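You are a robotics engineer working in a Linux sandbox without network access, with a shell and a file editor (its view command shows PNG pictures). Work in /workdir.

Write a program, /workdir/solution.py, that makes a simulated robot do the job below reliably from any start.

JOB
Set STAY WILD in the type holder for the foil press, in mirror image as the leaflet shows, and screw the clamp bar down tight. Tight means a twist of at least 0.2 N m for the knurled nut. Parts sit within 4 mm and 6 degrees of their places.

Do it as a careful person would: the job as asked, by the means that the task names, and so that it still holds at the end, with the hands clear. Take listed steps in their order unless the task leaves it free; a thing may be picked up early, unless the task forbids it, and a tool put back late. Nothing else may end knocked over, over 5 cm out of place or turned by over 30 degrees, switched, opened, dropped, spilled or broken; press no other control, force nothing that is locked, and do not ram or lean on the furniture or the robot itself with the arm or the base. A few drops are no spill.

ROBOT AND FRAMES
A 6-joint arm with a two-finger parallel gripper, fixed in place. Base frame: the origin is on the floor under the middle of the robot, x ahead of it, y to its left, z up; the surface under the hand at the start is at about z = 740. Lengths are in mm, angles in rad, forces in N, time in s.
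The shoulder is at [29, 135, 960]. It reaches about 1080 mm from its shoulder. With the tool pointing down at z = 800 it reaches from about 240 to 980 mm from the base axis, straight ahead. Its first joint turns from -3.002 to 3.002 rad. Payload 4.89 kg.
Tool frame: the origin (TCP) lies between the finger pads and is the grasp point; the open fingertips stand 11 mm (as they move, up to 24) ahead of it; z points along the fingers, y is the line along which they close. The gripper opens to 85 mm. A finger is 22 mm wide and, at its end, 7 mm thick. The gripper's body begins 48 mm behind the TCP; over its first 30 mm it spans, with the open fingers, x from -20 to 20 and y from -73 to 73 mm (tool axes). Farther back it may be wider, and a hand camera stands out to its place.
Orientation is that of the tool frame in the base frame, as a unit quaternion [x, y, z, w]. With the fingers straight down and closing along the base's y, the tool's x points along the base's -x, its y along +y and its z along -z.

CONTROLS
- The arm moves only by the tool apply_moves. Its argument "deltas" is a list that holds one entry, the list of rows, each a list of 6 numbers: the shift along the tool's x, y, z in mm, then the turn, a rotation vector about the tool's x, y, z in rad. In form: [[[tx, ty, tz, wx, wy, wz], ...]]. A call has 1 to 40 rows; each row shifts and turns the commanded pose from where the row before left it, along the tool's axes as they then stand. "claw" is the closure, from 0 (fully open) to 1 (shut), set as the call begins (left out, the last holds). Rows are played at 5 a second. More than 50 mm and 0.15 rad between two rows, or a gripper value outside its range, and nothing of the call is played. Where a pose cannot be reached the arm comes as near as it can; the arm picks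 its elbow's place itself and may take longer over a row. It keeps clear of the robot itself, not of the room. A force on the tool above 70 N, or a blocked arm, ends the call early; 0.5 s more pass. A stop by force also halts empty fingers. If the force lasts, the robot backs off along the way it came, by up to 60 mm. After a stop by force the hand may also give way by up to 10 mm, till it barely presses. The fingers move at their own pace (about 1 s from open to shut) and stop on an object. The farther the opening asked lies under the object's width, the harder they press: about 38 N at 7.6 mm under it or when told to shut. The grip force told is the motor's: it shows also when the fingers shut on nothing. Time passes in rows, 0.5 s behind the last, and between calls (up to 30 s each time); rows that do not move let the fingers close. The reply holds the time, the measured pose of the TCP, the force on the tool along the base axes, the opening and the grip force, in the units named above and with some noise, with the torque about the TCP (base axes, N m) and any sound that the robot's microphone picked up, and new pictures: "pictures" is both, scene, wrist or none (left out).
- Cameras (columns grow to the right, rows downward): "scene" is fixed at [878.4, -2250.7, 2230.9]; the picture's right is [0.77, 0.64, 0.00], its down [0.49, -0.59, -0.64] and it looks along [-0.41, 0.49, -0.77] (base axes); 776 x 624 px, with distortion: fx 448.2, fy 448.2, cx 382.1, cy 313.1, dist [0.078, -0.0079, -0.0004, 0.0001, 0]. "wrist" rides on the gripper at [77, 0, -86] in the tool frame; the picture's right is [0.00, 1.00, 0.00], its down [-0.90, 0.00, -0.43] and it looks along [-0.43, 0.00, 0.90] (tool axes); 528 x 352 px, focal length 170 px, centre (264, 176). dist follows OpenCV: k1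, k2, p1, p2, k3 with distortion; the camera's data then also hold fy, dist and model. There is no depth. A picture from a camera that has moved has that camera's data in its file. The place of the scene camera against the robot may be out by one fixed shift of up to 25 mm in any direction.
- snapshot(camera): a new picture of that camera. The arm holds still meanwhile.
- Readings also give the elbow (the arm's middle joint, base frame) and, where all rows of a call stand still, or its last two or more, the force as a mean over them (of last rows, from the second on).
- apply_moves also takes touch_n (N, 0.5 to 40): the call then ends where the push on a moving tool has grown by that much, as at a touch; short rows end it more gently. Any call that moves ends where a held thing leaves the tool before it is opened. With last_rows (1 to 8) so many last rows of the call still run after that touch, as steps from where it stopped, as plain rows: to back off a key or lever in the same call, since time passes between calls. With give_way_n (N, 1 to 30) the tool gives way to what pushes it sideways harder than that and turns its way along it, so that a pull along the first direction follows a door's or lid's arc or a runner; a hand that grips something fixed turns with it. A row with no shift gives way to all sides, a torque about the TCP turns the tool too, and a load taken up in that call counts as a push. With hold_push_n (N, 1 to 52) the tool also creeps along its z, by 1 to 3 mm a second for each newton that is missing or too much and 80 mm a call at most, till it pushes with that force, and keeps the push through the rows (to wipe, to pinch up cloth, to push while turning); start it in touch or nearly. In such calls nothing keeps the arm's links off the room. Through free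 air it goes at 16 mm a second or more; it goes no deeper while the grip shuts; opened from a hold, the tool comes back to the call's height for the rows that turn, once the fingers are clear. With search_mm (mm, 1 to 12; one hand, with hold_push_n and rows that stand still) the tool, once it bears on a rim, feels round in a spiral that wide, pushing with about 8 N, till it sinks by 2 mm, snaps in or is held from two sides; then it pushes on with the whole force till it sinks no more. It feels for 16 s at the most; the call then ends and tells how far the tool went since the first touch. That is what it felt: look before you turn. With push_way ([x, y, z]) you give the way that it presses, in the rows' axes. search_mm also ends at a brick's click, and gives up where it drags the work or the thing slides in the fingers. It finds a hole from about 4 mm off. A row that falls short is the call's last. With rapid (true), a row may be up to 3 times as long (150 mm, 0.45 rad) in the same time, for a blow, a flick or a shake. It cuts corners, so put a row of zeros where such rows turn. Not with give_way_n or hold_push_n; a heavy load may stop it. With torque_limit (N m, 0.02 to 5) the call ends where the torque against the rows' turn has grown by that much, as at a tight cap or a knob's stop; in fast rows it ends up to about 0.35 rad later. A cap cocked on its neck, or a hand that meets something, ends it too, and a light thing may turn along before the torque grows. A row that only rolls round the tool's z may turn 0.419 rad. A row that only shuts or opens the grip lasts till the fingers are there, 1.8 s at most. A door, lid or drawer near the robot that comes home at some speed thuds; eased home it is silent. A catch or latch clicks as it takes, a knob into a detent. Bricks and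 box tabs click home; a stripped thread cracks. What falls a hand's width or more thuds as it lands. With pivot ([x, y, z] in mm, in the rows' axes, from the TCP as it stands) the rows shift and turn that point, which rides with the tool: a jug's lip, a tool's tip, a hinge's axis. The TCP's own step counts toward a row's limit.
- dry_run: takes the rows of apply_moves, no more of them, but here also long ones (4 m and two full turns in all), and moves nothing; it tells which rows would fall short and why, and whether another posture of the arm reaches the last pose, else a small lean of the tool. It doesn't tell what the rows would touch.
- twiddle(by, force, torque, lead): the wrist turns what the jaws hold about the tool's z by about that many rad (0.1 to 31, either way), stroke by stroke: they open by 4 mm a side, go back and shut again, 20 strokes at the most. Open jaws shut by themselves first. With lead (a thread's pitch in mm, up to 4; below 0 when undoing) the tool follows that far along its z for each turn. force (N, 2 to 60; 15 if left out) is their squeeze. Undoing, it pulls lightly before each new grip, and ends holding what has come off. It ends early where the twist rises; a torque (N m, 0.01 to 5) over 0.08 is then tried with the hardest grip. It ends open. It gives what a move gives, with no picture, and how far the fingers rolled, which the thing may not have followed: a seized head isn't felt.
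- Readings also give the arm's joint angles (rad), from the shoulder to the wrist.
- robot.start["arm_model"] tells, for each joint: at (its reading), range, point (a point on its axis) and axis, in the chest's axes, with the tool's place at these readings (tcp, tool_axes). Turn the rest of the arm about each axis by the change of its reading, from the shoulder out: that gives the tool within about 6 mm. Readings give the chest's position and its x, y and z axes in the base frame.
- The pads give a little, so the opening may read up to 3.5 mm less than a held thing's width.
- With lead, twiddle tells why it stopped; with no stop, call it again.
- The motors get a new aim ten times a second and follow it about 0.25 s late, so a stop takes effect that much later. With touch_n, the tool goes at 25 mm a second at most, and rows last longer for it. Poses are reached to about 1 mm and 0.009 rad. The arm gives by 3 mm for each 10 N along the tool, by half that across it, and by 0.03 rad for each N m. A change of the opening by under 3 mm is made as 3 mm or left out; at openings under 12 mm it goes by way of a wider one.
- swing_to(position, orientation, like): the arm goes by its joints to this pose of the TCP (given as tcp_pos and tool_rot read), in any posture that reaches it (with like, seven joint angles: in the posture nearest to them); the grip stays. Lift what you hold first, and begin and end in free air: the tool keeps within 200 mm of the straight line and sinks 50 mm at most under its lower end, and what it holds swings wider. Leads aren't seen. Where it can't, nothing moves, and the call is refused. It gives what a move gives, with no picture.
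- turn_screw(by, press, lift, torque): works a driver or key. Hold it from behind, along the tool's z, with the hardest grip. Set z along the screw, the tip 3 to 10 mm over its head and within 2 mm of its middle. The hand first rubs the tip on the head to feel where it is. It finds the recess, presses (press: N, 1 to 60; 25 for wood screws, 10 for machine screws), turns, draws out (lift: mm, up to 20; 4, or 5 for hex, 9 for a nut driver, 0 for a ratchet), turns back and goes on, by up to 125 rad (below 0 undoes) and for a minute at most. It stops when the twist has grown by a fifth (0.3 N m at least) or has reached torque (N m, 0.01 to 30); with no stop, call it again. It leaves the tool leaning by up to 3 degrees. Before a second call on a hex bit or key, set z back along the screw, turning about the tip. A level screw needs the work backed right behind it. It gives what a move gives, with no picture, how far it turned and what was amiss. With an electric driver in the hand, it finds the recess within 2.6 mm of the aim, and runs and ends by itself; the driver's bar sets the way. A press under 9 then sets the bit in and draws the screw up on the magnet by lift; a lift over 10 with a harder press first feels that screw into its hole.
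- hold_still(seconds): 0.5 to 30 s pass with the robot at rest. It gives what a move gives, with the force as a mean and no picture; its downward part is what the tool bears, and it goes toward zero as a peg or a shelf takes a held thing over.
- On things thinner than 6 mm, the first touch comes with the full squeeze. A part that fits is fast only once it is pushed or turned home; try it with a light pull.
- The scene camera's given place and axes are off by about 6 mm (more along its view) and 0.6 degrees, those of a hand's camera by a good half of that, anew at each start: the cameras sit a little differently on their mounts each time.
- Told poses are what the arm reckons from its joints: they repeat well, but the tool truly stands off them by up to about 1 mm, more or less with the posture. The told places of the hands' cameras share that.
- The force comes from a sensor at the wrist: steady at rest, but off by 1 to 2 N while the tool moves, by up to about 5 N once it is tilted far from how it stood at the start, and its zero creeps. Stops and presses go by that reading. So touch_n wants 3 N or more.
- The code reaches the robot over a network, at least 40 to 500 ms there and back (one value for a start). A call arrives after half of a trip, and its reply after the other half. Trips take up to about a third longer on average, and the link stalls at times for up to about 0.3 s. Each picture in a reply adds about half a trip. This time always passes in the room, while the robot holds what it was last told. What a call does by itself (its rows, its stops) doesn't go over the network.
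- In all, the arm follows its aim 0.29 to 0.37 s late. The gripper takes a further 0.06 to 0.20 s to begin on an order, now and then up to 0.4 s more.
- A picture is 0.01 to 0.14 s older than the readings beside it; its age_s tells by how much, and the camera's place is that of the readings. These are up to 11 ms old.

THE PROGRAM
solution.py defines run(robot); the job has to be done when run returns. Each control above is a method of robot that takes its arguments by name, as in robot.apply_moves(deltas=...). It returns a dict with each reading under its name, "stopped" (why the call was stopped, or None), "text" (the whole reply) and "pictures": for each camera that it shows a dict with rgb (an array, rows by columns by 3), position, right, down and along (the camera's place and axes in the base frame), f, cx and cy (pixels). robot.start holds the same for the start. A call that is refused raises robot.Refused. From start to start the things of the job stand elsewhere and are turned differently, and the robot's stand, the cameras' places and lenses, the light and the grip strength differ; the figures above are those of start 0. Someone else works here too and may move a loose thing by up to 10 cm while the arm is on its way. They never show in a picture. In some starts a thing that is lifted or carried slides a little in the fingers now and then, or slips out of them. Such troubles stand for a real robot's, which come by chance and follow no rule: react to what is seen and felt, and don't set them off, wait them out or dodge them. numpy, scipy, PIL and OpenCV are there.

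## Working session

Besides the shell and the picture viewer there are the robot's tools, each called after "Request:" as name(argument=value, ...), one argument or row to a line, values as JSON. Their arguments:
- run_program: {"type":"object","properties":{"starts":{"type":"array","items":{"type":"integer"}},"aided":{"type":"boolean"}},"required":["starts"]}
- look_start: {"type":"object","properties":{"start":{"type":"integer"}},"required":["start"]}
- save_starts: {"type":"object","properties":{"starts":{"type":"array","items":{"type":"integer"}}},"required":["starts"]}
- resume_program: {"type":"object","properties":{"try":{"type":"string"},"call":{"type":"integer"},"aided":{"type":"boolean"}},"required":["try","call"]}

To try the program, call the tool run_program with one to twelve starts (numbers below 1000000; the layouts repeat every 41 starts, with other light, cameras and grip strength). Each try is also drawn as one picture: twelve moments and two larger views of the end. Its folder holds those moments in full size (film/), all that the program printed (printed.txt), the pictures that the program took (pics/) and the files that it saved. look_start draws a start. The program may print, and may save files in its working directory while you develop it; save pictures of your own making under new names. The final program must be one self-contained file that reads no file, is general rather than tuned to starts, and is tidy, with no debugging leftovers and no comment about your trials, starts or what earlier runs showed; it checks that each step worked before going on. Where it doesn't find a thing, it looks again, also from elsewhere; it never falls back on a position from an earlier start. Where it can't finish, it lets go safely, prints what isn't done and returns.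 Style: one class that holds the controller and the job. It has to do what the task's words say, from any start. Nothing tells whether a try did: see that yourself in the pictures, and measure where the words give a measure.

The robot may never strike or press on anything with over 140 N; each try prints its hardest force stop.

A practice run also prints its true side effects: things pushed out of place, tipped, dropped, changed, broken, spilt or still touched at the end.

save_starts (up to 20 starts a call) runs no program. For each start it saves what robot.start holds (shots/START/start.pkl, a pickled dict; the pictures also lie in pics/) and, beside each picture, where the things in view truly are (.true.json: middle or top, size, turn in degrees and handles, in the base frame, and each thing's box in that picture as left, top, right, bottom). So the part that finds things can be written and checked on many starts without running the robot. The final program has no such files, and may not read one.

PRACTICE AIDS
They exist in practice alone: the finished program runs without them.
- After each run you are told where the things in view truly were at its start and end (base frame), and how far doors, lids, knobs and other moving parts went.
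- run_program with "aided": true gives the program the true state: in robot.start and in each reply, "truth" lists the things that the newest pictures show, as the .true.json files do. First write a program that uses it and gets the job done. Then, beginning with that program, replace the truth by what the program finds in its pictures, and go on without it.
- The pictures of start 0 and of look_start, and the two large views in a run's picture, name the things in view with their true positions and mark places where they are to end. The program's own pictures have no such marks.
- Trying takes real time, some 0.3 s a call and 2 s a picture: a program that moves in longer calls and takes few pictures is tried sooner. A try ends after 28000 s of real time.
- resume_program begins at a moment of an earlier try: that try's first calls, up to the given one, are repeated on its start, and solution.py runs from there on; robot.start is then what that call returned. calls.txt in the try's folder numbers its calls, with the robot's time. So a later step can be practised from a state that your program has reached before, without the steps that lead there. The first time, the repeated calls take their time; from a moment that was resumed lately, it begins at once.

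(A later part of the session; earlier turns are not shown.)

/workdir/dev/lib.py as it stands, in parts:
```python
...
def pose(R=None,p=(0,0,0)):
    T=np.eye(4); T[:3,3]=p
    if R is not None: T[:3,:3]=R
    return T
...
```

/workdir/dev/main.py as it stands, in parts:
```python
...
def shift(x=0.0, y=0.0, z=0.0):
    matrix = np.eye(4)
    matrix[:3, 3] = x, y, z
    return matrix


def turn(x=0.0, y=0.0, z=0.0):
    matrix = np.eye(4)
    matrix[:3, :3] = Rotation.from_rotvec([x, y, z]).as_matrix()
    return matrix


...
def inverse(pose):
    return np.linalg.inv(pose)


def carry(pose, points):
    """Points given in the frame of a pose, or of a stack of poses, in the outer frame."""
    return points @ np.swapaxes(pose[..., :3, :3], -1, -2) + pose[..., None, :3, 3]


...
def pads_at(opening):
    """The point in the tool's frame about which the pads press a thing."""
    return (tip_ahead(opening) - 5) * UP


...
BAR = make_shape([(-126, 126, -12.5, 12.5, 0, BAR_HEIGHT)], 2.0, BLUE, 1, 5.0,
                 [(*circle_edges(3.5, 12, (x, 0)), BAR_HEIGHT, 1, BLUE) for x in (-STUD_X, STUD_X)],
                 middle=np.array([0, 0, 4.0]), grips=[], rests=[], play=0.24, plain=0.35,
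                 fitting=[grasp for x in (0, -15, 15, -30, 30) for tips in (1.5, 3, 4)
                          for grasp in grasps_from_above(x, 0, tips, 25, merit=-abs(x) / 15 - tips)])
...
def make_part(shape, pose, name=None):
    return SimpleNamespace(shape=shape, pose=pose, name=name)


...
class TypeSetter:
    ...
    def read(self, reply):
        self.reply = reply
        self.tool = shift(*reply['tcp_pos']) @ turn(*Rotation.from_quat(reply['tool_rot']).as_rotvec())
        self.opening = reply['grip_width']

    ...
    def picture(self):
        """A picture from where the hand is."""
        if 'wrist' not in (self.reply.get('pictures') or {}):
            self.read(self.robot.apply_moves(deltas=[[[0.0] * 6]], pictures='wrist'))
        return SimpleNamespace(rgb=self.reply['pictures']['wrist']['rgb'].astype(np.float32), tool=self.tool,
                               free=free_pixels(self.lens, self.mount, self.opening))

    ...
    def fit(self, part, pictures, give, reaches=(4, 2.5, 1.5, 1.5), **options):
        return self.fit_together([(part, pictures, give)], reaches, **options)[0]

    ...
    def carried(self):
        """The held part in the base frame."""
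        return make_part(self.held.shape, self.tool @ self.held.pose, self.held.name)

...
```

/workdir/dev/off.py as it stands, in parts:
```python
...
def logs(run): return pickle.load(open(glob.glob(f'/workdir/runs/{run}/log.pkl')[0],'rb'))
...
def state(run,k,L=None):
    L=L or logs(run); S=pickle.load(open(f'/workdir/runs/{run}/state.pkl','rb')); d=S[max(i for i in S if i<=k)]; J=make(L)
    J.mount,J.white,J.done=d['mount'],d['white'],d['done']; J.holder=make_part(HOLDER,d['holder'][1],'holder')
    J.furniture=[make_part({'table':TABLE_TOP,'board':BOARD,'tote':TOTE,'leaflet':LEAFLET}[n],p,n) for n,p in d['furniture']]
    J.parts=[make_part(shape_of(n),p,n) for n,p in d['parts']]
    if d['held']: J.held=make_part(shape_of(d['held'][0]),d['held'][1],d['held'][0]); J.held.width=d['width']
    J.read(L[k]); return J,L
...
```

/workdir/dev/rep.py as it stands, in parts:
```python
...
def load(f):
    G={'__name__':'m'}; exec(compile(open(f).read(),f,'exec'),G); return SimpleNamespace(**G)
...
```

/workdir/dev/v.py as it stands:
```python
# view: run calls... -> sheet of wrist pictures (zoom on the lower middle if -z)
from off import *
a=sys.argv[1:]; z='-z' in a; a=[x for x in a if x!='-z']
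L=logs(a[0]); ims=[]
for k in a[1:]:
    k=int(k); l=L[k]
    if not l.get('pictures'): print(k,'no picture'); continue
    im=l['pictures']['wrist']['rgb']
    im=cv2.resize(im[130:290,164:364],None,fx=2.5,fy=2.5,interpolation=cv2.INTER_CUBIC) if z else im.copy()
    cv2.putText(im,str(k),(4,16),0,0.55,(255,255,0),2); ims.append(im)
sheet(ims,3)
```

```bash
cd /workdir/runs; grep -n -E "bar|holes|MISHAP|INJECT" 015_start1/out.txt | cut -c1-200 | head -90
```

```text
6:  43  165.6 bar [815.42 370.86 756.23] [-0. -0.] 0.69 0.36 loose [-0.   -0.05] 0.74
7:  43  165.6 stock W[196 777 760]/0 Y[255 816 759]/0 *[317 773 759]/0 D[302 645 756]/19 S[452 858 751]/0 L[508 738 755]/20 A[701 413 759]/0 I[722 295 759]/0 T[782 227 759]/0 nut[730 381 760]/0 nut[81
77: 133  443.1 MISHAP L the part slipped out of the fingers [534.5 690.4 820.9]
80: 152  504.5 stock D[302 645 756]/19 nut[730 381 760]/0 nut[818 247 760]/0 bar[815 371 760]/0 L[498 734 756]/23
84: 156  517.5 MISHAP L the part slipped out of the fingers [503.4 722.2 817.7]
87: 175  578.8 stock D[302 645 756]/19 nut[730 381 760]/0 nut[818 247 760]/0 bar[815 371 760]/0 L[517 742 751]/0
99: 190  626.0 INJECT D 0 [  -6.38 -154.92   49.42]
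100: 191  627.7 MISHAP D dropped for the test [429.3 628.3 822.7]
103: 209  688.7 stock nut[730 381 760]/0 nut[818 247 760]/0 bar[815 371 760]/0 D[397 623 755]/16
111: 219  722.9 confirm bar 0.81 0.3 122 [ 0.12  0.21 -0.06 -0.    0.    0.  ]
112: 220  726.3 confirm bar 0.91 0.73 84 [ 0.84 -0.03 -0.06 -0.    0.    0.  ]
114: 223  735.4 hold bar [0.79 0.78 0.78] 60 slid [-0.2   0.09  1.91 -0.    0.01  0.  ]
116: 225  740.9 hold bar [0.79 0.79 0.75] 57 slid [-0.03 -0.08  2.47  0.    0.01  0.  ]
117: 225  740.9 holes [ 0.75 -0.18 -2.46  0.55  0.33  7.14] False
118: 227  744.7 hold bar [0.77 0.77 0.76] 58 slid [-0.17 -0.05  0.82  0.    0.02  0.  ]
119: 227  744.7 holes [-0.47  0.23  2.66 -0.56  2.51  8.88] True
120: 229  747.8 hold bar [0.8  0.8  0.79] 57 slid [-0.12 -0.02  0.12  0.    0.    0.  ]
121: 229  747.8 holes [-0.71 -0.14  2.8  -0.98  0.03 13.84] True
122: 231  752.3 hold bar [0.79 0.8  0.8 ] 57 slid [-0.06 -0.01  0.14 -0.   -0.01 -0.  ]
123: 231  752.3 holes [-0.23 -0.21 -5.68 -0.59 -1.8   6.8 ] False
124: 233  755.7 hold bar [0.81 0.69 0.69] 56 slid [ 0.04 -0.06  0.76  0.   -0.01 -0.  ]
125: 233  755.7 holes [-0.26 -0.12 -5.48 -0.34  0.23  0.21] True
126: 235  758.8 hold bar [0.8  0.73 0.68] 54 slid [ 0.07 -0.1   0.55  0.    0.01 -0.  ]
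127: 235  758.8 holes [-0.32 -0.29 -4.34 -0.36  0.18 -0.22] True
128: 237  761.9 hold bar [0.81 0.77 0.68] 55 slid [ 0.06  0.08 -0.82 -0.   -0.01 -0.  ]
129: 237  761.9 holes [-0.12 -0.21 -6.44 -0.23 -0.9   0.64] True
130: 239  764.7 hold bar [0.81 0.79 0.7 ] 55 slid [-0.   -0.01  0.34  0.    0.01 -0.  ]
131: 239  764.7 holes [-0.49 -0.11 -4.08 -0.54  0.07  0.78] True
132: 241  768.0 hold bar [0.82 0.73 0.69] 55 slid [-0.02  0.06 -0.76 -0.   -0.01  0.  ]
133: 241  768.0 holes [-0.35 -0.09 -6.32 -0.43 -1.27 -0.32] True
134: 241  768.0 MISHAP bar the bar does not go onto the studs [562.  533.4 799.2]
136: 244  776.5 hold bar [0.84 0.84 0.84] 64 slid [ 0.25  0.25 -7.64 -0.   -0.04  0.  ]
140: 265  843.0 bar [814.94 371.71 755.88] [-0. -0.] 0.71 0.42 loose [0.   0.08] 0.78
141: 265  843.0 stock nut[730 381 760]/0 nut[818 247 760]/0 bar[815 372 760]/0
142: 266  847.9 confirm bar 0.79 0.28 126 [ 0.43 -0.24 -0.06  0.    0.   -0.  ]
143: 267  851.4 confirm bar 0.92 0.74 84 [ 0.74  0.07 -0.04 -0.    0.    0.  ]
145: 270  860.4 hold bar [0.76 0.76 0.75] 57 slid [-0.22  0.06  2.7  -0.    0.02  0.  ]
147: 272  865.8 hold bar [0.74 0.76 0.74] 58 slid [-0.06 -0.05  2.15  0.    0.01 -0.  ]
148: 272  865.8 holes [ 0.21  0.2  -3.26 -0.06  0.13  7.63] False
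149: 274  869.3 hold bar [0.79 0.65 0.62] 55 slid [ 0.05 -0.1   1.58  0.   -0.01  0.  ]
150: 274  869.3 holes [ 0.15 -0.35 -4.36  0.12 -0.14 -1.23] True
151: 276  873.1 hold bar [0.81 0.8  0.78] 55 slid [-0.01 -0.03 -0.08 -0.   -0.03  0.  ]
152: 276  873.1 holes [ 0.28 -0.17 -9.41 -0.04  1.79  2.48] True
153: 278  876.2 hold bar [0.84 0.84 0.84] 55 slid [-0.01  0.05 -0.48 -0.   -0.01  0.  ]
154: 278  876.2 holes [-0.14  0.08 -6.05 -0.23 -1.35  0.12] True
155: 280  879.7 hold bar [0.81 0.81 0.8 ] 51 slid [-0.14 -0.02 -0.2  -0.   -0.05  0.  ]
156: 280  879.7 holes [ -0.07  -0.34 -11.38  -0.5    2.93   2.24] True
157: 282  883.0 hold bar [0.85 0.86 0.85] 51 slid [-0.06  0.02 -0.31 -0.   -0.02 -0.  ]
158: 282  883.0 holes [ 0.32  0.07 -8.54  0.04 -2.81  2.4 ] True
159: 282  883.0 MISHAP bar the bar does not go onto the studs [560.  531.8 799.6]
161: 285  891.5 hold bar [0.9  0.9  0.91] 61 slid [ 0.15  0.24 -6.12 -0.   -0.02 -0.  ]
165: 306  956.5 bar [814.79 372.57 755.33] [-0.01 -0.  ] 0.63 0.36 loose [-0.   -0.12] 0.72
166: 306  956.5 stock nut[730 381 760]/0 nut[818 247 760]/0 bar[815 373 759]/0
167: 307  961.4 confirm bar 0.82 0.33 128 [ 0.71  0.27 -0.04 -0.    0.    0.01]
168: 308  964.9 confirm bar 0.93 0.75 84 [ 0.63  0.07  0.   -0.   -0.    0.  ]
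170: 311  973.9 hold bar [0.77 0.78 0.77] 58 slid [-0.29  0.05  2.58 -0.    0.01  0.  ]
172: 313  979.4 hold bar [0.79 0.79 0.74] 58 slid [-0.06 -0.07  2.56  0.    0.01  0.  ]
173: 313  979.4 holes [ 0.14  0.23 -2.76 -0.07  0.24  6.99] False
174: 315  984.6 hold bar [0.75 0.74 0.73] 56 slid [-0.11 -0.02  1.07  0.    0.01  0.  ]
175: 315  984.6 holes [ 0.5   0.09 -2.67  0.37  2.36  4.63] True
176: 317  987.9 hold bar [0.79 0.79 0.79] 56 slid [-0.2  -0.02 -0.4   0.    0.01  0.  ]
177: 317  987.9 holes [-0.4   0.11  3.44 -0.62  0.2  13.33] True
178: 319  992.5 hold bar [0.78 0.79 0.79] 56 slid [-0.14  0.03 -0.42 -0.   -0.   -0.  ]
179: 319  992.5 holes [-0.68 -1.54 -3.77 -0.93 -3.05  6.68] True
180: 321  995.7 hold bar [0.78 0.77 0.74] 56 slid [-0.01 -0.13  1.7   0.    0.   -0.  ]
181: 321  995.7 holes [-0.37 -1.59 -3.69 -0.42 -0.32  0.99] True
182: 323  998.8 hold bar [0.75 0.75 0.76] 55 slid [-0.14 -0.03  0.05  0.   -0.01 -0.  ]
183: 323  998.8 holes [-0.55 -1.22 -6.47 -0.72  2.04  1.65] True
184: 325 1001.5 hold bar [0.79 0.79 0.79] 54 slid [-0.05  0.04 -0.37 -0.   -0.01  0.  ]
185: 325 1001.5 holes [-0.43 -1.01 -4.61 -0.52 -1.92  1.66] True
186: 327 1005.0 hold bar [0.77 0.77 0.77] 55 slid [-0.05 -0.07  0.99  0.    0.01 -0.  ]
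187: 327 1005.0 holes [-0.6  -2.15 -3.83 -0.74  3.47  1.65] True
188: 329 1008.6 hold bar [0.8  0.8  0.81] 54 slid [-0.07  0.05 -0.46 -0.    0.    0.  ]
189: 329 1008.6 holes [-0.98 -1.52 -3.46 -1.04 -2.68  1.36] True
190: 329 1008.6 MISHAP bar the bar does not go onto the studs [560.5 533.6 799.6]
192: 332 1017.1 hold bar [0.76 0.77 0.78] 62 slid [ 0.25  0.26 -8.02 -0.   -0.05 -0.  ]
196: 353 1082.2 bar [813.5  373.52 754.97] [-0.01 -0.  ] 0.63 0.3 loose [-0.01 -0.12] 0.71
197: 353 1082.2 stock nut[730 381 760]/0 nut[818 247 760]/0 bar[813 374 759]/1
198: 354 1087.1 confirm bar 0.82 0.35 125 [ 1.01  0.02 -0.01 -0.   -0.    0.01]
199: 355 1090.4 confirm bar 0.92 0.79 84 [ 0.67  0.36  0.04  0.   -0.   -0.  ]
201: 358 1100.0 hold bar [0.65 0.66 0.63] 57 slid [-0.32  0.11  2.43 -0.    0.02  0.  ]
203: 360 1104.2 hold bar [0.65 0.64 0.64] 58 slid [-0.15 -0.11  2.85  0.    0.03  0.  ]
204: 360 1104.2 holes [ 0.02 -0.76  5.54 -0.04 -0.12 10.65] True
205: 362 1108.7 hold bar [0.72 0.61 0.61] 55 slid [-0.12 -0.01  0.98  0.    0.01  0.01]
206: 362 1108.7 holes [ 0.26  0.4  -2.7   0.03  3.6   6.94] True
207: 364 1111.5 hold bar [0.73 0.73 0.74] 56 slid [-0.25  0.   -0.72 -0.   -0.01  0.  ]
208: 364 1111.5 holes [ 0.12 -0.04  0.27 -0.33 -0.22 14.54] True
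209: 366 1114.7 hold bar [0.81 0.8  0.79] 59 slid [-0.17  0.02 -0.56 -0.   -0.03 -0.  ]
210: 366 1114.7 holes [ 0.03 -0.22 -1.13 -0.64 -2.03 16.15] True
211: 368 1119.2 hold bar [0.78 0.79 0.77] 56 slid [-0.06 -0.04  0.77 -0.   -0.01 -0.  ]
```

```bash
cd /workdir/dev; python - <<'E'
from off import *
L=logs('015_start1')
for k in (223,226):
    for t in L[k].get('truth') or []:
        if 'bar' in t['name'] or 'holder' in t['name']: print(k,t)
E
for r in 11 23; do grep -E "bar|holes" ../runs/015_start$r/out.txt | cut -c1-200; done
```

```text
223 {'name': 'type holder', 'centre': [544.0, 544.0, 761.0], 'size': [260.0, 70.0, 43.0], 'yaw': -124.0, 'tilt': 0, 'foot_top_z': [740.0, 783.0]}
223 {'name': 'clamp bar', 'centre': [562.0, 532.0, 812.0], 'size': [252.0, 25.0, 8.0], 'yaw': 56.0, 'tilt': 0, 'foot_top_z': [808.0, 816.0]}
223 {'name': 'clamp bar board', 'centre': [755.0, 332.0, 748.0], 'size': [260.0, 200.0, 16.0], 'yaw': -57.0, 'tilt': 0, 'foot_top_z': [740.0, 756.0]}
226 {'name': 'type holder', 'centre': [544.0, 544.0, 761.0], 'size': [260.0, 70.0, 43.0], 'yaw': -124.0, 'tilt': 0, 'foot_top_z': [740.0, 783.0]}
226 {'name': 'clamp bar', 'centre': [563.0, 533.0, 792.0], 'size': [252.0, 25.0, 8.0], 'yaw': 57.0, 'tilt': 4, 'foot_top_z': [778.0, 805.0]}
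226 {'name': 'clamp bar board', 'centre': [755.0, 332.0, 748.0], 'size': [260.0, 200.0, 16.0], 'yaw': -57.0, 'tilt': 0, 'foot_top_z': [740.0, 756.0]}
  44  150.5 bar [674.22 390.9  756.02] [-0.  0.] 0.75 0.5 loose [-0.01 -0.08] 0.76
  44  150.5 stock W[ 68 747 757]/20 *[ 85 820 758]/0 D[210 634 758]/0 L[268 906 750]/0 Y[296 709 758]/0 S[325 793 756]/20 I[571 419 758]/0 A[517 361 759]/0 T[649 256 759]/0 nut[586 283 760]/0 nut[588 
 133  395.2 stock W[ 68 747 757]/20 D[210 634 758]/0 L[268 906 750]/0 I[571 419 758]/0 nut[586 283 760]/0 nut[588 383 760]/0 bar[674 391 760]/0 *[218 698 758]/0
 200  577.8 stock D[210 634 758]/0 nut[586 283 760]/0 nut[588 383 760]/0 bar[674 391 760]/0 L[247 604 750]/0
 220  637.6 confirm bar 0.83 0.42 136 [ 0.55  0.09 -0.06 -0.    0.    0.  ]
 221  640.5 confirm bar 0.93 0.73 83 [ 0.2  -0.52 -0.06 -0.    0.    0.  ]
 224  649.6 hold bar [0.87 0.87 0.86] 57 slid [-0.09 -0.17  0.18  0.    0.01 -0.  ]
 226  654.3 hold bar [0.84 0.84 0.83] 55 slid [ 0.02 -0.16  2.13  0.    0.02  0.  ]
 226  654.3 holes [ 0.29 -0.74 -1.8   0.12  0.23  6.82] True
 228  658.3 hold bar [0.82 0.82 0.83] 59 slid [-0.12 -0.04  0.59 -0.    0.01  0.01]
 228  658.3 holes [ 0.04  0.39 -0.04 -0.06  2.55  6.04] True
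 230  660.9 hold bar [0.82 0.84 0.86] 59 slid [-0.09 -0.04 -0.23 -0.   -0.01  0.  ]
 230  660.9 holes [-0.04  0.33  1.28 -0.49  0.45 15.58] True
 232  663.6 hold bar [0.87 0.87 0.88] 60 slid [-0.03  0.03 -0.76 -0.   -0.01  0.  ]
 232  663.6 holes [-0.15 -0.44 -0.27 -0.54 -1.92 12.74] True
 234  667.9 hold bar [0.84 0.84 0.84] 58 slid [-0.03 -0.06  0.7   0.   -0.   -0.  ]
 234  667.9 holes [ 1.31  0.03 -4.37  1.09  1.28  5.38] False
 236  671.3 hold bar [0.82 0.83 0.8 ] 58 slid [ 0.01 -0.02  0.25  0.   -0.   -0.  ]
 236  671.3 holes [ 1.32  0.07 -7.59  1.28 -0.39 -3.58] True
 242  686.0 bar [421.8  544.28 763.46] [0.01 0.  ] 0.74 0.49 loose [ 0.01 -0.06] 0.74
 242  686.0 bar seat [ 0.69  0.06  1.58 -0.   -0.01 -0.  ]
  46  186.4 bar [817.39 398.52 756.39] [ 0. -0.] 0.75 0.33 loose [ 0.   -0.01] 0.75
  46  186.4 stock S[343 949 750]/0 W[308 828 759]/0 Y[266 656 752]/90 D[393 769 759]/0 *[435 665 757]/19 L[504 729 756]/18 A[662 364 759]/0 I[713 316 759]/0 T[854 305 759]/0 nut[706 421 760]/0 nut[732
  83  320.0 stock W[308 828 759]/0 Y[266 656 752]/90 D[393 769 759]/0 *[435 665 757]/19 L[504 729 756]/18 A[662 364 759]/0 I[713 316 759]/0 T[854 305 759]/0 nut[706 421 760]/0 nut[732 388 760]/0 bar[8
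 202  712.1 stock D[393 769 759]/0 nut[706 421 760]/0 nut[732 388 760]/0 bar[817 399 760]/0 L[478 595 771]/90
 234  818.8 confirm bar 0.82 0.31 136 [ 0.34  0.31 -0.    0.    0.    0.  ]
 235  822.4 confirm bar 0.93 0.73 81 [ 0.41  0.01 -0.06 -0.    0.   -0.  ]
 238  833.6 hold bar [0.87 0.87 0.84] 58 slid [ 0.03 -0.08 -0.64  0.    0.   -0.  ]
 240  839.4 hold bar [0.83 0.82 0.8 ] 56 slid [ 0.1  -0.12  1.97  0.    0.01  0.  ]
 240  839.4 holes [-0.09 -1.07 -3.39 -0.27  0.01  5.45] False
 242  843.7 hold bar [0.84 0.84 0.84] 56 slid [-0.   -0.05  0.41  0.    0.01  0.  ]
 242  843.7 holes [ 0.15 -0.9  -5.96  0.14  0.28 -6.61] False
 248  861.2 bar [543.64 532.99 764.42] [0.01 0.  ] 0.78 0.51 loose [0.01 0.06] 0.8
 248  861.2 bar seat [-0.02 -0.36  2.36 -0.   -0.01 -0.  ]
```

```bash
cd /workdir/dev; cat > t40.py <<'E'
from off import *
for run in sys.argv[1:]:
    L=logs(run); ks=[int(l.split()[0]) for l in open(f'/workdir/runs/{run}/out.txt') if ' hold bar' in l]
    S=pickle.load(open(f'/workdir/runs/{run}/state.pkl','rb'))
    print(run)
    for k in ks:
        k0=k
        while S.get(k0-1,{}).get('held'): k0-=1
        J,_=state(run,k0,L); J.read(L[k]); p=J.picture(); held=J.held
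        t=[t for t in L[k].get('truth') or [] if t['name']=='clamp bar']
        c=J.carried(); pads=carry(inverse(held.pose),pads_at(25)[None])[0]
        def give(z):
            g=np.diag([0.3,0.3,z,0.005,0.005,0.005]); g=np.c_[g,0.3*np.r_[np.cross(pads,[0,1,0]),0,1,0]]; return g
        out=[]
        for z in (5,0.3):
            f=max([J.fit(make_part(BAR,c.pose@shift(*pads)@turn(y=a)@shift(*-pads)),[p],give(z),(4,2.5,1.5)) for a in (0,)],key=lambda f:f.support)
            e=carry(f.pose,np.array([(-112.5,0,0),(112.5,0,0)]))[:,2]-783
            out.append((np.sort(e).round(1),round(f.support,2)))
        e0=np.sort(carry(c.pose,np.array([(-112.5,0,0),(112.5,0,0)]))[:,2]-783)
        if t:
            a,b=t[0]['foot_top_z']; m=(a+b)/2-4-783; d=(b-a-8)/2*112.5/126
            print(k,'true',np.array([m-d,m+d]).round(1),'rigid',e0.round(1),'free',*out[0],'zfix',*out[1])
E
python t40.py 015_start1 015_start11
```

```text
015_start1
223 true [25. 25.] rigid [25. 25.] free [25.3 29.5] 0.8 zfix [24.7 25.4] 0.73
225 true [-9.1  5.1] rigid [-8.9  5.1] free [-1.1  6.7] 0.77 zfix [-11.3   7.7] 0.6
227 true [-7.1  8.1] rigid [-7.2  8.7] free [3.6 9. ] 0.77 zfix [-7.7  9.3] 0.54
229 true [-6.8 12.8] rigid [-7.3 13.6] free [ 2.1 13.9] 0.77 zfix [-7.9 14.4] 0.6
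231 true [-14.8   4.8] rigid [-15.2   5.8] free [-6.2  6.6] 0.78 zfix [-16.8   7.5] 0.61
233 true [-14.4  -3.6] rigid [-14.9  -2.6] free [-6.5  0. ] 0.81 zfix [-18.6   1.4] 0.56
235 true [-14.4  -3.6] rigid [-15.   -2.9] free [-6.8 -0.3] 0.8 zfix [-18.4   0.8] 0.57
237 true [-14.3  -2.7] rigid [-14.8  -2.6] free [-7.6  0.4] 0.8 zfix [-18.6   1.4] 0.58
239 true [-13.4  -2.6] rigid [-14.1  -1.6] free [-5.6  0.8] 0.81 zfix [-17.1   1.7] 0.56
241 true [-14.4  -3.6] rigid [-14.6  -2.9] free [-7.3 -0.4] 0.82 zfix [-18.    0.8] 0.61
244 true [5.3 9.7] rigid [5.3 9.8] free [1.2 8.3] 0.86 zfix [7.  7.8] 0.79
270 true [23. 23.] rigid [23.1 23.3] free [23.9 28.9] 0.77 zfix [22.5 24. ] 0.69
272 true [-11.   6.] rigid [-11.2   6.1] free [-2.1  7.5] 0.75 zfix [-13.7   8.8] 0.57
274 true [-13.5  -4.5] rigid [-13.2  -5. ] free [-3.8 -2.5] 0.7 zfix [-17.4  -0.5] 0.54
276 true [-18.9  -0.1] rigid [-14.4  -4.9] free [-10.1   2.3] 0.79 zfix [-22.4   3.3] 0.52
278 true [-14.3  -2.7] rigid [-9.3 -8.1] free [-6.9 -0.1] 0.83 zfix [-18.4   1.2] 0.59
280 true [-19.8  -0.2] rigid [-11.1  -9.1] free [-11.7   1.9] 0.75 zfix [-22.5   2.5] 0.52
282 true [-16.   0.] rigid [-12.7  -3.9] free [-7.2  0.7] 0.7 zfix [-10.4  -6.1] 0.45
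285 true [ 5.3 10.7] rigid [-3.  17.5] free [3.5 8.6] 0.91 zfix [6.1 8.2] 0.89
311 true [25. 25.] rigid [23.9 24.6] free [24.7 30.3] 0.79 zfix [23.6 25.1] 0.7
313 true [-10.1   5.1] rigid [-10.2   4.4] free [-1.1  6.5] 0.76 zfix [-13.    7.4] 0.55
315 true [-12.1   3.1] rigid [-12.5   2.4] free [-1.5  3.9] 0.74 zfix [-15.3   5.3] 0.5
317 true [-6.8 12.8] rigid [-6.6 12.2] free [ 3.8 13. ] 0.78 zfix [-7.7 13.4] 0.53
319 true [-12.9   5.9] rigid [-12.9   5.5] free [-3.1  5.9] 0.75 zfix [-15.3   8. ] 0.62
321 true [-14.2  -1.8] rigid [-14.7  -1.9] free [-5.6  0.4] 0.75 zfix [-17.2   0.8] 0.52
323 true [-17.9  -0.1] rigid [-16.7  -2.1] free [-6.6  0.8] 0.71 zfix [-20.7   2.2] 0.48
325 true [-15.1   0.1] rigid [-13.6  -2.6] free [-5.5  0.5] 0.74 zfix [-17.8   1.8] 0.56
327 true [-16.   0.] rigid [-15.2  -2.2] free [-5.   0.5] 0.7 zfix [-19.2   2. ] 0.47
329 true [-16.   1.] rigid [-14.7  -1.7] free [-6.6  1.1] 0.75 zfix [-18.5   2.4] 0.57
332 true [-0.4 10.4] rigid [1.4 8.4] free [-2.9  9.1] 0.85 zfix [0.8 8.8] 0.82
358 true [23.2 25.8] rigid [23.2 23.3] free [23.5 30.3] 0.68 zfix [23.1 23.6] 0.59
360 true [-4.9 12.9] rigid [-4.6 10.5] free [ 7.8 10.6] 0.71 zfix [-4.8 10.9] 0.44
362 true [-11.9   5.9] rigid [-14.8   6.9] free [-1.6  6.4] 0.67 zfix [-14.7   6.9] 0.47
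364 true [-9.6 14.6] rigid [-10.3  14.5] free [ 2.3 13.6] 0.65 zfix [-12.   16.3] 0.51
366 true [-9.4 16.4] rigid [-7.5 13. ] free [ 1.1 14.1] 0.71 zfix [-8.7 14.3] 0.52
368 true [-12.9   4.9] rigid [-11.1   1.8] free [-4.9  6.2] 0.73 zfix [-16.6   7.5] 0.53
370 true [-13.4  -2.6] rigid [-11.4  -6.4] free [-3.  -1.8] 0.63 zfix [-16.9  -0.6] 0.48
372 true [-16.   0.] rigid [-12.4  -4.7] free [-1.9 -1.3] 0.58 zfix [-20.    3.1] 0.51
374 true [-13.3  -1.7] rigid [-9.7 -7.7] free [-5.9 -0.5] 0.76 zfix [-17.2   0.1] 0.49
376 true [-15.1   0.1] rigid [-10.4  -5.8] free [-1.9 -0.2] 0.57 zfix [-17.9   2. ] 0.45
378 true [-15.1   0.1] rigid [-9.7 -6.3] free [-6.1  0.1] 0.68 zfix [-16.9   1.2] 0.51
381 true [5.3 9.7] rigid [ 2.1 10.3] free [2.6 7.2] 0.85 zfix [5.4 6.9] 0.83
407 true [26.1 26.9] rigid [24.3 26. ] free [25.2 33.9] 0.75 zfix [25.2 25.2] 0.62
409 true [-10.   6.] rigid [-10.5   4.4] free [-0.2  6.5] 0.71 zfix [-14.    8.1] 0.48
411 true [-5. 11.] rigid [-6.   9.3] free [ 6.1 10.4] 0.7 zfix [-7.3 10.8] 0.42
413 true [-4.9 12.9] rigid [-5.9 11.4] free [ 5.8 12.2] 0.72 zfix [-6.9 12.6] 0.45
415 true [-9.9  8.9] rigid [-10.6   7.6] free [0.1 8.1] 0.74 zfix [-11.4   8.5] 0.49
417 true [-7.9  9.9] rigid [-8.8  9.2] free [2.6 9.8] 0.73 zfix [-9.3  9.9] 0.46
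419 true [-7.  9.] rigid [-7.9  8.6] free [4. 9.] 0.75 zfix [-8.3  9.2] 0.48
421 true [-6.1  9.1] rigid [-8.2  8.9] free [5.9 8.7] 0.7 zfix [-8.5  9.4] 0.43
423 true [-6.1  8.1] rigid [-11.4  11.1] free [1.6 9.5] 0.66 zfix [-11.5  11.3] 0.49
425 true [-6. 10.] rigid [-12.2  14.5] free [ 1.2 12.6] 0.67 zfix [-15.   17.5] 0.49
427 true [-6.5  1.5] rigid [-19.9  13. ] free [0.  4.9] 0.73 zfix [-14.9   7.9] 0.48
429 true [-6.6  0.6] rigid [-25.9  17. ] free [-1.   3.8] 0.75 zfix [-15.    5.8] 0.5
431 true [-13.1   1.1] rigid [-32.6  19.6] free [-8.1  4.5] 0.76 zfix [-17.6   4.1] 0.58
433 true [-9.7 11.7] rigid [-28.7  28.9] free [-3.3 13.5] 0.74 zfix [-16.1  15.9] 0.53
436 true [-2.2 10.2] rigid [-22.   27.5] free [-7.5  8.7] 0.91 zfix [-4.3  9. ] 0.88
462 true [26.1 26.9] rigid [25.5 25.5] free [26.  31.5] 0.75 zfix [25.1 26.1] 0.68
464 true [-8.1  6.1] rigid [-8.3  5.5] free [1.  7.4] 0.74 zfix [-11.    8.5] 0.51
466 true [-5. 11.] rigid [-5.6 10.5] free [ 4.8 11.3] 0.77 zfix [-6.4 11.5] 0.49
468 true [-3.9 13.9] rigid [-5.3 14. ] free [ 5.2 14.3] 0.74 zfix [-5.4 14.4] 0.52
470 true [-14.9   3.9] rigid [-16.3   3.4] free [-7.7  5.3] 0.8 zfix [-18.2   5.6] 0.57
472 true [-15.2  -2.8] rigid [-16.2  -2.5] free [-7.2 -0.1] 0.78 zfix [-18.9   0.3] 0.52
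474 true [-17.9  -0.1] rigid [-16.6  -2.1] free [-9.3  2.1] 0.76 zfix [-21.9   3.4] 0.49
476 true [-14.2  -1.8] rigid [-13.3  -4.1] free [-8.   0.8] 0.79 zfix [-18.5   1.4] 0.56
478 true [-17.  -0.] rigid [-14.8  -3.1] free [-8.1  2.2] 0.78 zfix [-20.6   2.9] 0.47
480 true [-16.   0.] rigid [-12.7  -5.3] free [-8.9  1.5] 0.79 zfix [-20.5   2.8] 0.58
483 true [ 4.4 10.6] rigid [4.8 8.9] free [1.3 9.4] 0.9 zfix [4.6 9. ] 0.87
557 true [24.2 27.8] rigid [24.8 25.6] free [26. 32.] 0.76 zfix [24.5 26. ] 0.67
559 true [-11.9   5.9] rigid [-11.3   4.5] free [-2.3  6.2] 0.74 zfix [-14.3   7.7] 0.54
561 true [-12.6  -6.4] rigid [-11.7  -8.2] free [-5.1 -2.7] 0.8 zfix [-18.6  -1.1] 0.54
563 true [-13.5  -5.5] rigid [-12.5  -7.8] free [-5.9 -2.6] 0.81 zfix [-18.7  -1.4] 0.51
565 true [-13.5  -4.5] rigid [-13.1  -6.2] free [-6.1 -1.7] 0.79 zfix [-18.3  -0.8] 0.51
567 true [-15.   1.] rigid [-11.7  -3. ] free [-5.3  2.9] 0.71 zfix [-18.4   4. ] 0.5
569 true [-15.1   0.1] rigid [-10.2  -6.3] free [-7.6  1.3] 0.74 zfix [-18.3   2.1] 0.53
572 true [ 4.4 10.6] rigid [3.7 9.5] free [1.3 8.7] 0.87 zfix [4.9 8.2] 0.83
598 true [22.1 23.9] rigid [24.6 25.1] free [23.9 27.8] 0.78 zfix [24.  25.8] 0.77
600 true [-10.1   5.1] rigid [-8.  6.] free [-1.   6.6] 0.77 zfix [-9.1  7.3] 0.68
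602 true [-11.9   5.9] rigid [-10.    6.9] free [-0.8  6.8] 0.77 zfix [-10.    7.1] 0.59
604 true [-7.8 12.8] rigid [-5.1 14.3] free [ 2.7 13.7] 0.8 zfix [-4.6 13.9] 0.67
606 true [-15.8   4.8] rigid [-13.4   5.6] free [-6.9  5.7] 0.78 zfix [-14.5   6.8] 0.69
608 true [-15.5  -6.5] rigid [-13.3  -4.9] free [-6.7 -3.2] 0.75 zfix [-16.1  -1.9] 0.61
015_start11
224 true [24.1 24.9] rigid [24.3 24.7] free [23.8 25.9] 0.88 zfix [23.8 25.3] 0.87
226 true [-7.1  7.1] rigid [-7.   7.2] free [-1.1  6.5] 0.87 zfix [-6.7  7. ] 0.8
228 true [-8.1  7.1] rigid [-7.4  7.4] free [1.1 6.2] 0.81 zfix [-6.4  6.5] 0.72
230 true [-5.7 16.7] rigid [-5.3 16.6] free [ 2.1 15.3] 0.81 zfix [-4.  15.5] 0.77
232 true [-5.8 13.8] rigid [-5.1 13.6] free [ 1.1 12.2] 0.84 zfix [-3.8 12.4] 0.8
234 true [-10.1   5.1] rigid [-9.9  5.5] free [-2.7  4.8] 0.81 zfix [-9.3  5.1] 0.7
236 true [-13.5  -4.5] rigid [-12.9  -4.2] free [-6.3 -3.9] 0.79 zfix [-13.5  -3.5] 0.68
```

```bash
cd /workdir/dev; python v.py 015_start1 223 225 233 272 274 280
```

```text
(no output)
```

View /workdir/dev/m.png

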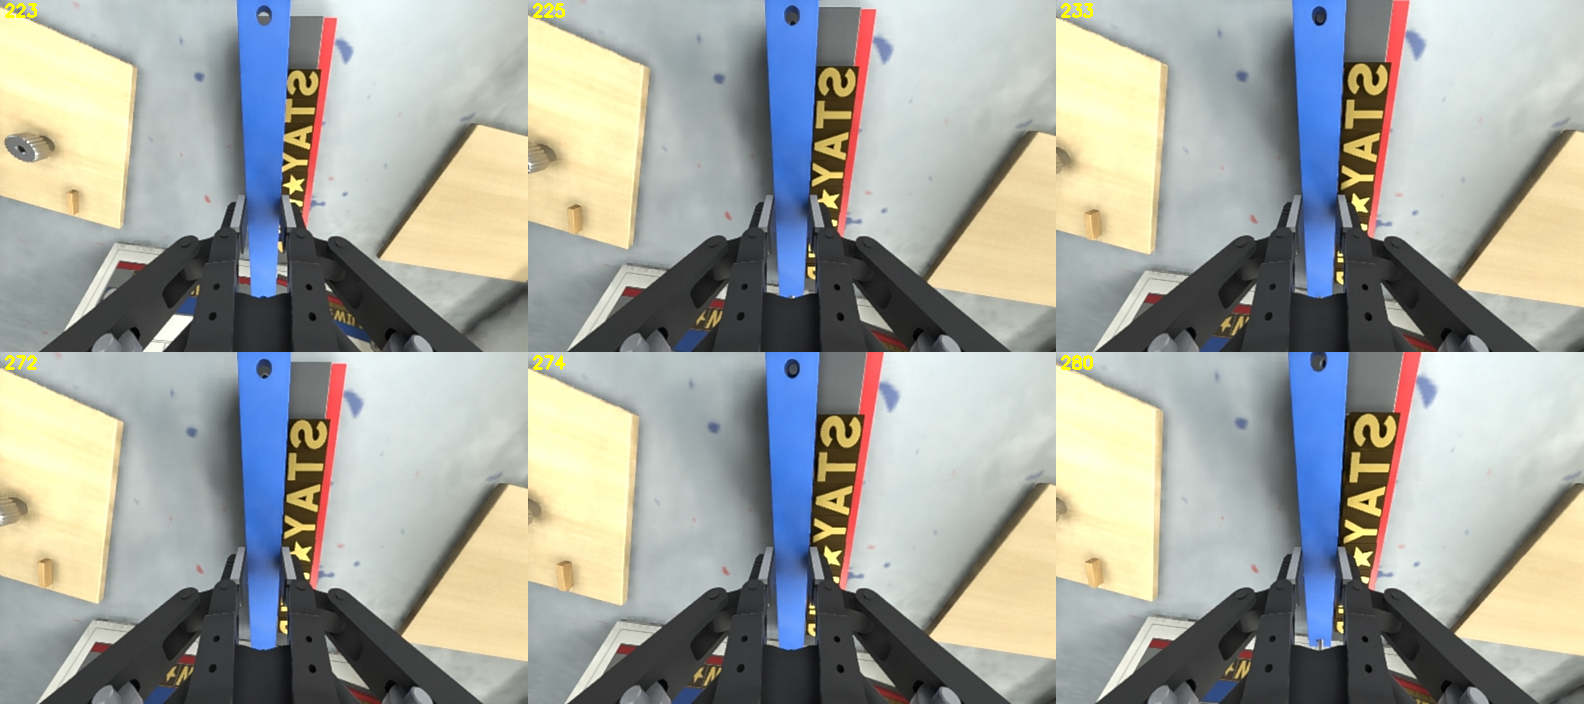

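```bash
cd /workdir/dev; cat > t41.py <<'E'
from off import *
for run in sys.argv[1:]:
    L=logs(run); ks=[int(l.split()[0]) for l in open(f'/workdir/runs/{run}/out.txt') if ' hold bar' in l]
    print(run)
    for k in ks:
        J,_=state(run,k,L); H=J.holder.pose[:3,:3]
        t=[t for t in L[k].get('truth') or [] if t['name']=='clamp bar']
        a,b=t[0]['foot_top_z']; m=(a+b)/2-4-783; d=(b-a-8)/2*112.5/126
        e0=carry(inverse(J.holder.pose)@J.carried().pose,np.array([(-112.5,0,0),(112.5,0,0)]))
        print(k,'true',np.array([m-d,m+d]).round(1),'ends',e0[np.argsort(e0[:,0]),2]-43,'before F',L[k-1]['wrist_force']@H,'T',L[k-1]['wrist_torque']@H,'after F',L[k]['wrist_force']@H,'T',L[k]['wrist_torque']@H,L[k]['finger_force'],bool(L[k]['stopped']))
E
python t41.py 015_start1 015_start11 | cut -c1-220 | head -64
```

```text
015_start1
223 true [25. 25.] ends [28.42 25.21] before F [-0.64  0.06 -1.  ] T [-0.02 -0.08 -0.  ] after F [-0.78 -0.28 -0.9 ] T [ 0.04 -0.11  0.01] 38.4 False
225 true [-9.1  5.1] ends [-2.46  7.14] before F [-0.39  0.22 -0.3 ] T [-0.04 -0.04  0.01] after F [-0.58 -0.03 -0.6 ] T [-0.02 -0.07  0.01] 38.8 False
227 true [-7.1  8.1] ends [2.66 8.88] before F [ 1.72 -2.58 -1.3 ] T [-0.06 -0.1   0.26] after F [-0.53 -2.27 -0.6 ] T [-0.02 -0.13  0.25] 38.4 True
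229 true [-6.8 12.8] ends [ 2.8  13.84] before F [ 2.02 -2.86 -1.9 ] T [-0.09 -0.29  0.32] after F [ 1.88 -2.11 -1.4 ] T [-0.16 -0.17  0.29] 39.2 True
231 true [-14.8   4.8] ends [-5.68  6.8 ] before F [ 2.13 -1.22 -1.7 ] T [-0.03 -0.09  0.11] after F [-0.61 -0.17 -0.1 ] T [ 0.   -0.06  0.01] 38.6 False
233 true [-14.4  -3.6] ends [-5.48  0.21] before F [ 0.83 -0.89 -0.5 ] T [0.08 0.02 0.02] after F [-0.36  0.36  0.2 ] T [-0.05 -0.06  0.01] 38.8 True
235 true [-14.4  -3.6] ends [-4.34 -0.22] before F [ 1.8  -2.17 -0.9 ] T [-0.03  0.03 -0.14] after F [ 0.16 -1.33 -0.6 ] T [ 0.02  0.05 -0.02] 39.1 True
237 true [-14.3  -2.7] ends [-6.44  0.64] before F [-0.19 -0.25 -0.4 ] T [ 0.02 -0.02 -0.01] after F [-0.67 -0.08  1.4 ] T [-0.05 -0.09  0.02] 39.0 True
239 true [-13.4  -2.6] ends [-4.08  0.78] before F [-0.37 -3.61 -1.9 ] T [-0.04 -0.05 -0.19] after F [-0.12 -3.8  -1.2 ] T [-0.02 -0.02 -0.07] 39.4 True
241 true [-14.4  -3.6] ends [-6.32 -0.32] before F [ 0.3 -1.  -0.2] T [-0.   -0.    0.09] after F [-0.17 -1.55  1.9 ] T [ 0.07 -0.05  0.24] 38.9 True
244 true [5.3 9.7] ends [8.78 1.85] before F [ 0.14 -0.03 -1.1 ] T [-0.01  0.03  0.01] after F [ 0.3  -0.28 -1.  ] T [ 0.01  0.02 -0.01] 38.8 False
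270 true [23. 23.] ends [27.77 23.75] before F [-0.3   0.28 -1.3 ] T [-0.07 -0.04 -0.  ] after F [ 0.08  0.42 -0.7 ] T [-0.07  0.03 -0.  ] 38.8 False
272 true [-11.   6.] ends [-3.26  7.63] before F [-0.36  0.36  0.4 ] T [-0.05 -0.05  0.02] after F [-0.11 -0.55 -0.3 ] T [ 0.07 -0.01  0.03] 38.9 False
274 true [-13.5  -4.5] ends [-4.36 -1.23] before F [ 0.03 -0.22 -0.  ] T [-0.   -0.04  0.01] after F [-0.36  0.    1.2 ] T [-0.04 -0.06 -0.  ] 38.7 True
276 true [-18.9  -0.1] ends [-9.41  2.48] before F [ 0.28 -1.14 -0.8 ] T [ 0.09 -0.1   0.06] after F [-0.72  0.   -1.  ] T [-0.01 -0.11  0.02] 38.9 True
278 true [-14.3  -2.7] ends [-6.05  0.12] before F [ 0.25 -1.28 -1.3 ] T [-0.07 -0.02  0.16] after F [-0.11 -0.19  0.5 ] T [-0.   -0.07  0.27] 38.7 True
280 true [-19.8  -0.2] ends [-11.38   2.24] before F [ 0.08 -1.39 -1.2 ] T [-0.06 -0.07  0.19] after F [0.06 0.28 1.3 ] T [-0.06  0.16  0.04] 39.3 True
282 true [-16.   0.] ends [-8.54  2.4 ] before F [-0.31 -1.16 -1.4 ] T [-0.11 -0.09  0.18] after F [-0.94  0.33  0.6 ] T [-0.12 -0.01  0.04] 39.1 True
285 true [ 5.3 10.7] ends [8.69 4.06] before F [-0.47  0.17 -0.7 ] T [-0.04 -0.07  0.01] after F [-0.   -1.08 -0.8 ] T [ 0.14 -0.    0.01] 39.0 False
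311 true [25. 25.] ends [28.71 24.78] before F [-0.42 -0.28 -0.5 ] T [ 0.04 -0.06  0.01] after F [ 0.22  0.03 -0.8 ] T [-0.02  0.06  0.03] 38.3 False
313 true [-10.1   5.1] ends [-2.76  6.99] before F [-0.39  0.22 -0.2 ] T [-0.04 -0.05  0.02] after F [ 0.44 -0.31 -0.6 ] T [-0.01  0.05  0.05] 38.7 False
315 true [-12.1   3.1] ends [-2.67  4.63] before F [-0.47 -1.28 -1.7 ] T [-0.17 -0.15  0.21] after F [ 0.19 -0.47 -0.7 ] T [-0.04  0.02  0.08] 38.7 True
317 true [-6.8 12.8] ends [ 3.44 13.33] before F [ 1.77 -0.86 -1.6 ] T [ 0.04 -0.28  0.06] after F [ 2.27 -0.53 -0.6 ] T [-0.05 -0.12  0.09] 38.5 True
319 true [-12.9   5.9] ends [-3.77  6.68] before F [ 3.16  1.02 -0.2 ] T [ 0.04 -0.09 -0.12] after F [ 0.28  0.3  -0.1 ] T [-0.04  0.    0.02] 38.5 True
321 true [-14.2  -1.8] ends [-3.69  0.99] before F [ 0.19  0.61 -0.5 ] T [ 0.03 -0.03 -0.04] after F [ 0.28 -0.42  1.4 ] T [ 0.01 -0.    0.02] 39.1 True
323 true [-17.9  -0.1] ends [-6.47  1.65] before F [ 1.64 -0.83  1.2 ] T [ 0.1  -0.31  0.03] after F [ 0.25 -0.19  0.7 ] T [ 0.01 -0.02  0.  ] 39.0 True
325 true [-15.1   0.1] ends [-4.61  1.66] before F [ 2.25  0.41 -1.  ] T [-0.04 -0.1   0.01] after F [ 0.91 -0.83  0.7 ] T [ 0.04 -0.03  0.03] 38.7 True
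327 true [-16.   0.] ends [-3.83  1.65] before F [5.82 0.27 1.  ] T [ 0.12  0.16 -0.08] after F [ 0.08  0.42 -0.3 ] T [-0.05 -0.05 -0.02] 39.3 True
329 true [-16.   1.] ends [-3.46  1.36] before F [ 3.27 -0.23  1.6 ] T [0.11 0.03 0.04] after F [2.64 0.55 1.4 ] T [-0.03 -0.23  0.01] 39.2 True
332 true [-0.4 10.4] ends [ 9.44 -1.37] before F [-0.08 -0.06 -1.3 ] T [ 0.02 -0.02  0.  ] after F [ 0.22 -0.33 -1.1 ] T [0.03 0.02 0.02] 38.9 False
358 true [23.2 25.8] ends [27.49 23.7 ] before F [-0.25  0.56 -1.6 ] T [-0.09 -0.03  0.01] after F [-0.39  0.58 -1.4 ] T [-0.09 -0.03  0.02] 38.2 False
360 true [-4.9 12.9] ends [ 5.54 10.65] before F [-0.06  0.08 -0.4 ] T [-0.   -0.    0.01] after F [ 0.06 -0.08 -0.6 ] T [ 0.03 -0.05  0.  ] 38.9 True
362 true [-11.9   5.9] ends [-2.7   6.94] before F [ 2.44 -3.66  0.5 ] T [0.02 0.05 0.35] after F [ 2.47 -2.08  0.2 ] T [-0.11 -0.06  0.27] 38.6 True
364 true [-9.6 14.6] ends [ 0.27 14.54] before F [ 4.18 -2.86 -2.1 ] T [-0.11 -0.4   0.34] after F [ 2.94 -1.89 -0.7 ] T [-0.08 -0.21  0.21] 39.0 True
366 true [-9.4 16.4] ends [-1.13 16.15] before F [ 5.85 -1.03 -3.4 ] T [-0.11 -0.54  0.17] after F [ 3.97 -0.37 -1.  ] T [ 0.02 -0.18  0.04] 38.6 True
368 true [-12.9   4.9] ends [-5.08  6.96] before F [ 1.22 -1.47 -1.2 ] T [-0.13 -0.16  0.24] after F [ 0.08 -1.39 -0.3 ] T [-0.07  0.07  0.2 ] 39.1 False
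370 true [-13.4  -2.6] ends [-4.23 -0.15] before F [-0.75 -1.22 -0.4 ] T [-0.1  -0.01  0.22] after F [-1.14 -0.28  1.9 ] T [-0.01 -0.11  0.02] 39.1 True
372 true [-16.   0.] ends [-6.06  2.51] before F [ 0.22 -2.5  -0.6 ] T [0.04 0.01 0.23] after F [-0.78 -0.64 -0.7 ] T [-0.01 -0.08  0.1 ] 38.6 True
374 true [-13.3  -1.7] ends [-5.26 -0.02] before F [-0.72 -1.8  -1.7 ] T [-0.1  -0.12  0.25] after F [-0.39 -0.5   1.3 ] T [-0.15 -0.09  0.32] 39.1 True
376 true [-15.1   0.1] ends [-4.62  1.97] before F [-0.56 -3.13 -0.9 ] T [0.02 0.02 0.33] after F [-0.89 -1.19  1.3 ] T [-0.04 -0.32  0.34] 38.9 True
378 true [-15.1   0.1] ends [-6.85  1.62] before F [-0.7  -2.74 -0.4 ] T [-0.02  0.01  0.32] after F [-0.28 -1.75  0.3 ] T [ 0.02 -0.02  0.22] 38.8 True
381 true [5.3 9.7] ends [8.03 2.39] before F [-0.44 -0.05 -1.2 ] T [ 0.02 -0.07 -0.02] after F [-0.61 -0.53 -1.1 ] T [ 0.08 -0.12  0.01] 38.5 False
407 true [26.1 26.9] ends [31.02 25.26] before F [-1.36  0.06 -0.7 ] T [-0.   -0.19 -0.01] after F [ 0.17  0.83 -0.8 ] T [-0.12  0.04 -0.01] 38.2 False
409 true [-10.   6.] ends [-2.7   7.94] before F [-1.11  0.22 -0.3 ] T [-0.   -0.16  0.01] after F [-0.42  0.44 -0.5 ] T [-0.08 -0.06  0.02] 39.6 False
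411 true [-5. 11.] ends [ 3.02 12.17] before F [-1.11 -1.94 -2.5 ] T [-0.14 -0.22  0.27] after F [-0.42 -1.72 -1.2 ] T [-0.06 -0.14  0.22] 38.9 True
413 true [-4.9 12.9] ends [ 4.08 13.13] before F [ 3.07 -3.36 -1.3 ] T [-0.14 -0.14  0.39] after F [ 1.77 -1.94 -0.5 ] T [-0.09 -0.15  0.23] 38.7 True
415 true [-9.9  8.9] ends [-0.83  9.31] before F [ 3.08 -0.12 -0.2 ] T [-0.04 -0.07  0.04] after F [-0.06 -0.28 -1.1 ] T [ 0.03 -0.04  0.  ] 38.5 True
417 true [-7.9  9.9] ends [ 1.75 11.15] before F [-1.    0.06 -1.4 ] T [-0.   -0.09 -0.01] after F [-1.28  0.47 -0.7 ] T [-0.07 -0.12 -0.01] 38.9 True
419 true [-7.  9.] ends [ 2.65 10.6 ] before F [-12.48  -0.37  -4.7 ] T [-0.11 -0.17  0.11] after F [-0.61  0.19 -1.  ] T [-0.03  0.01 -0.01] 39.3 True
421 true [-6.1  9.1] ends [ 4.24 10.35] before F [-8.52 -2.18 -3.7 ] T [-0.04 -0.16  0.23] after F [-5.55 -1.05 -1.7 ] T [-0.04  0.01  0.13] 38.6 True
423 true [-6.1  8.1] ends [ 2.73 10.32] before F [-6.19 -5.32 -2.5 ] T [-0.23  0.05  0.63] after F [-4.58 -3.41 -2.  ] T [-0.07 -0.05  0.37] 38.7 True
425 true [-6. 10.] ends [ 5.6  11.59] before F [-0.15 -7.54 -1.8 ] T [-0.3  -0.06  0.86] after F [-0.83 -2.   -0.5 ] T [-0.03 -0.09  0.22] 39.1 True
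427 true [-6.5  1.5] ends [4.28 5.05] before F [ 7.46 -2.73  1.7 ] T [-0.16  0.05  0.33] after F [ 6.15 -2.39  0.2 ] T [-0.08 -0.21  0.27] 38.6 True
429 true [-6.6  0.6] ends [3.88 3.59] before F [13.26 -1.52  1.7 ] T [-0.03 -0.21  0.13] after F [-1.11 -0.5   0.5 ] T [-0.   -0.3   0.05] 38.6 True
431 true [-13.1   1.1] ends [0.2  4.05] before F [-3.05  1.34 -1.4 ] T [ 0.06 -0.02 -0.16] after F [-0.8   0.31  0.1 ] T [-0.   -0.07 -0.01] 39.2 True
433 true [-9.7 11.7] ends [ 6.52 12.06] before F [-8.82  0.62 -3.7 ] T [ 0.   -0.02 -0.03] after F [-5.27  0.34 -2.2 ] T [-0.07  0.05 -0.01] 37.9 True
436 true [-2.2 10.2] ends [ 6.92 -2.13] before F [-1.22 -0.33 -1.7 ] T [ 0.04 -0.18  0.02] after F [-0.75 -0.5  -1.8 ] T [ 0.05 -0.1   0.01] 38.7 False
462 true [26.1 26.9] ends [29.05 26.03] before F [-0.45 -1.14 -0.7 ] T [ 0.16 -0.06 -0.02] after F [-0.3   0.28 -0.8 ] T [-0.01 -0.06  0.01] 39.5 False
464 true [-8.1  6.1] ends [-0.61  8.04] before F [-0.72  0.   -1.3 ] T [ 0.02 -0.11 -0.  ] after F [ 0.19  0.25 -0.6 ] T [-0.04 -0.04 -0.  ] 38.9 True
466 true [-5. 11.] ends [ 3.56 11.49] before F [-1.22 -1.41 -1.8 ] T [-0.05 -0.24  0.15] after F [-0.2  -1.33 -0.5 ] T [-0.01 -0.07  0.17] 38.7 True
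468 true [-3.9 13.9] ends [ 4.36 14.77] before F [ 0.75 -2.39 -1.5 ] T [-0.05 -0.25  0.27] after F [ 3.99 -0.23 -0.7 ] T [-0.05 -0.14  0.06] 39.3 True
470 true [-14.9   3.9] ends [-5.32  5.64] before F [ 0.81  1.14 -0.8 ] T [-0.06 -0.14 -0.07] after F [-1.16  1.03 -0.5 ] T [ 0.11 -0.09 -0.14] 38.5 False
472 true [-15.2  -2.8] ends [-5.1   0.22] before F [-0.8   0.67 -0.1 ] T [ 0.07 -0.06 -0.09] after F [-0.25  0.19  1.3 ] T [ 0.01 -0.08 -0.  ] 39.1 TrueTraceback (most recent call last):
  File "/workdir/dev/t41.py", line 9, in <module>
    e0=carry(inverse(J.holder.pose)@J.carried().pose,np.array([(-112.5,0,0),(112.5,0,0)]))
                                    ~~~~~~~~~^^
  File "/tmp/main_6085.py", line 1338, in carried
    return make_part(self.held.shape, self.tool @ self.held.pose, self.held.name)
                     ^^^^^^^^^^^^^^^
AttributeError: 'NoneType' object has no attribute 'shape'
```

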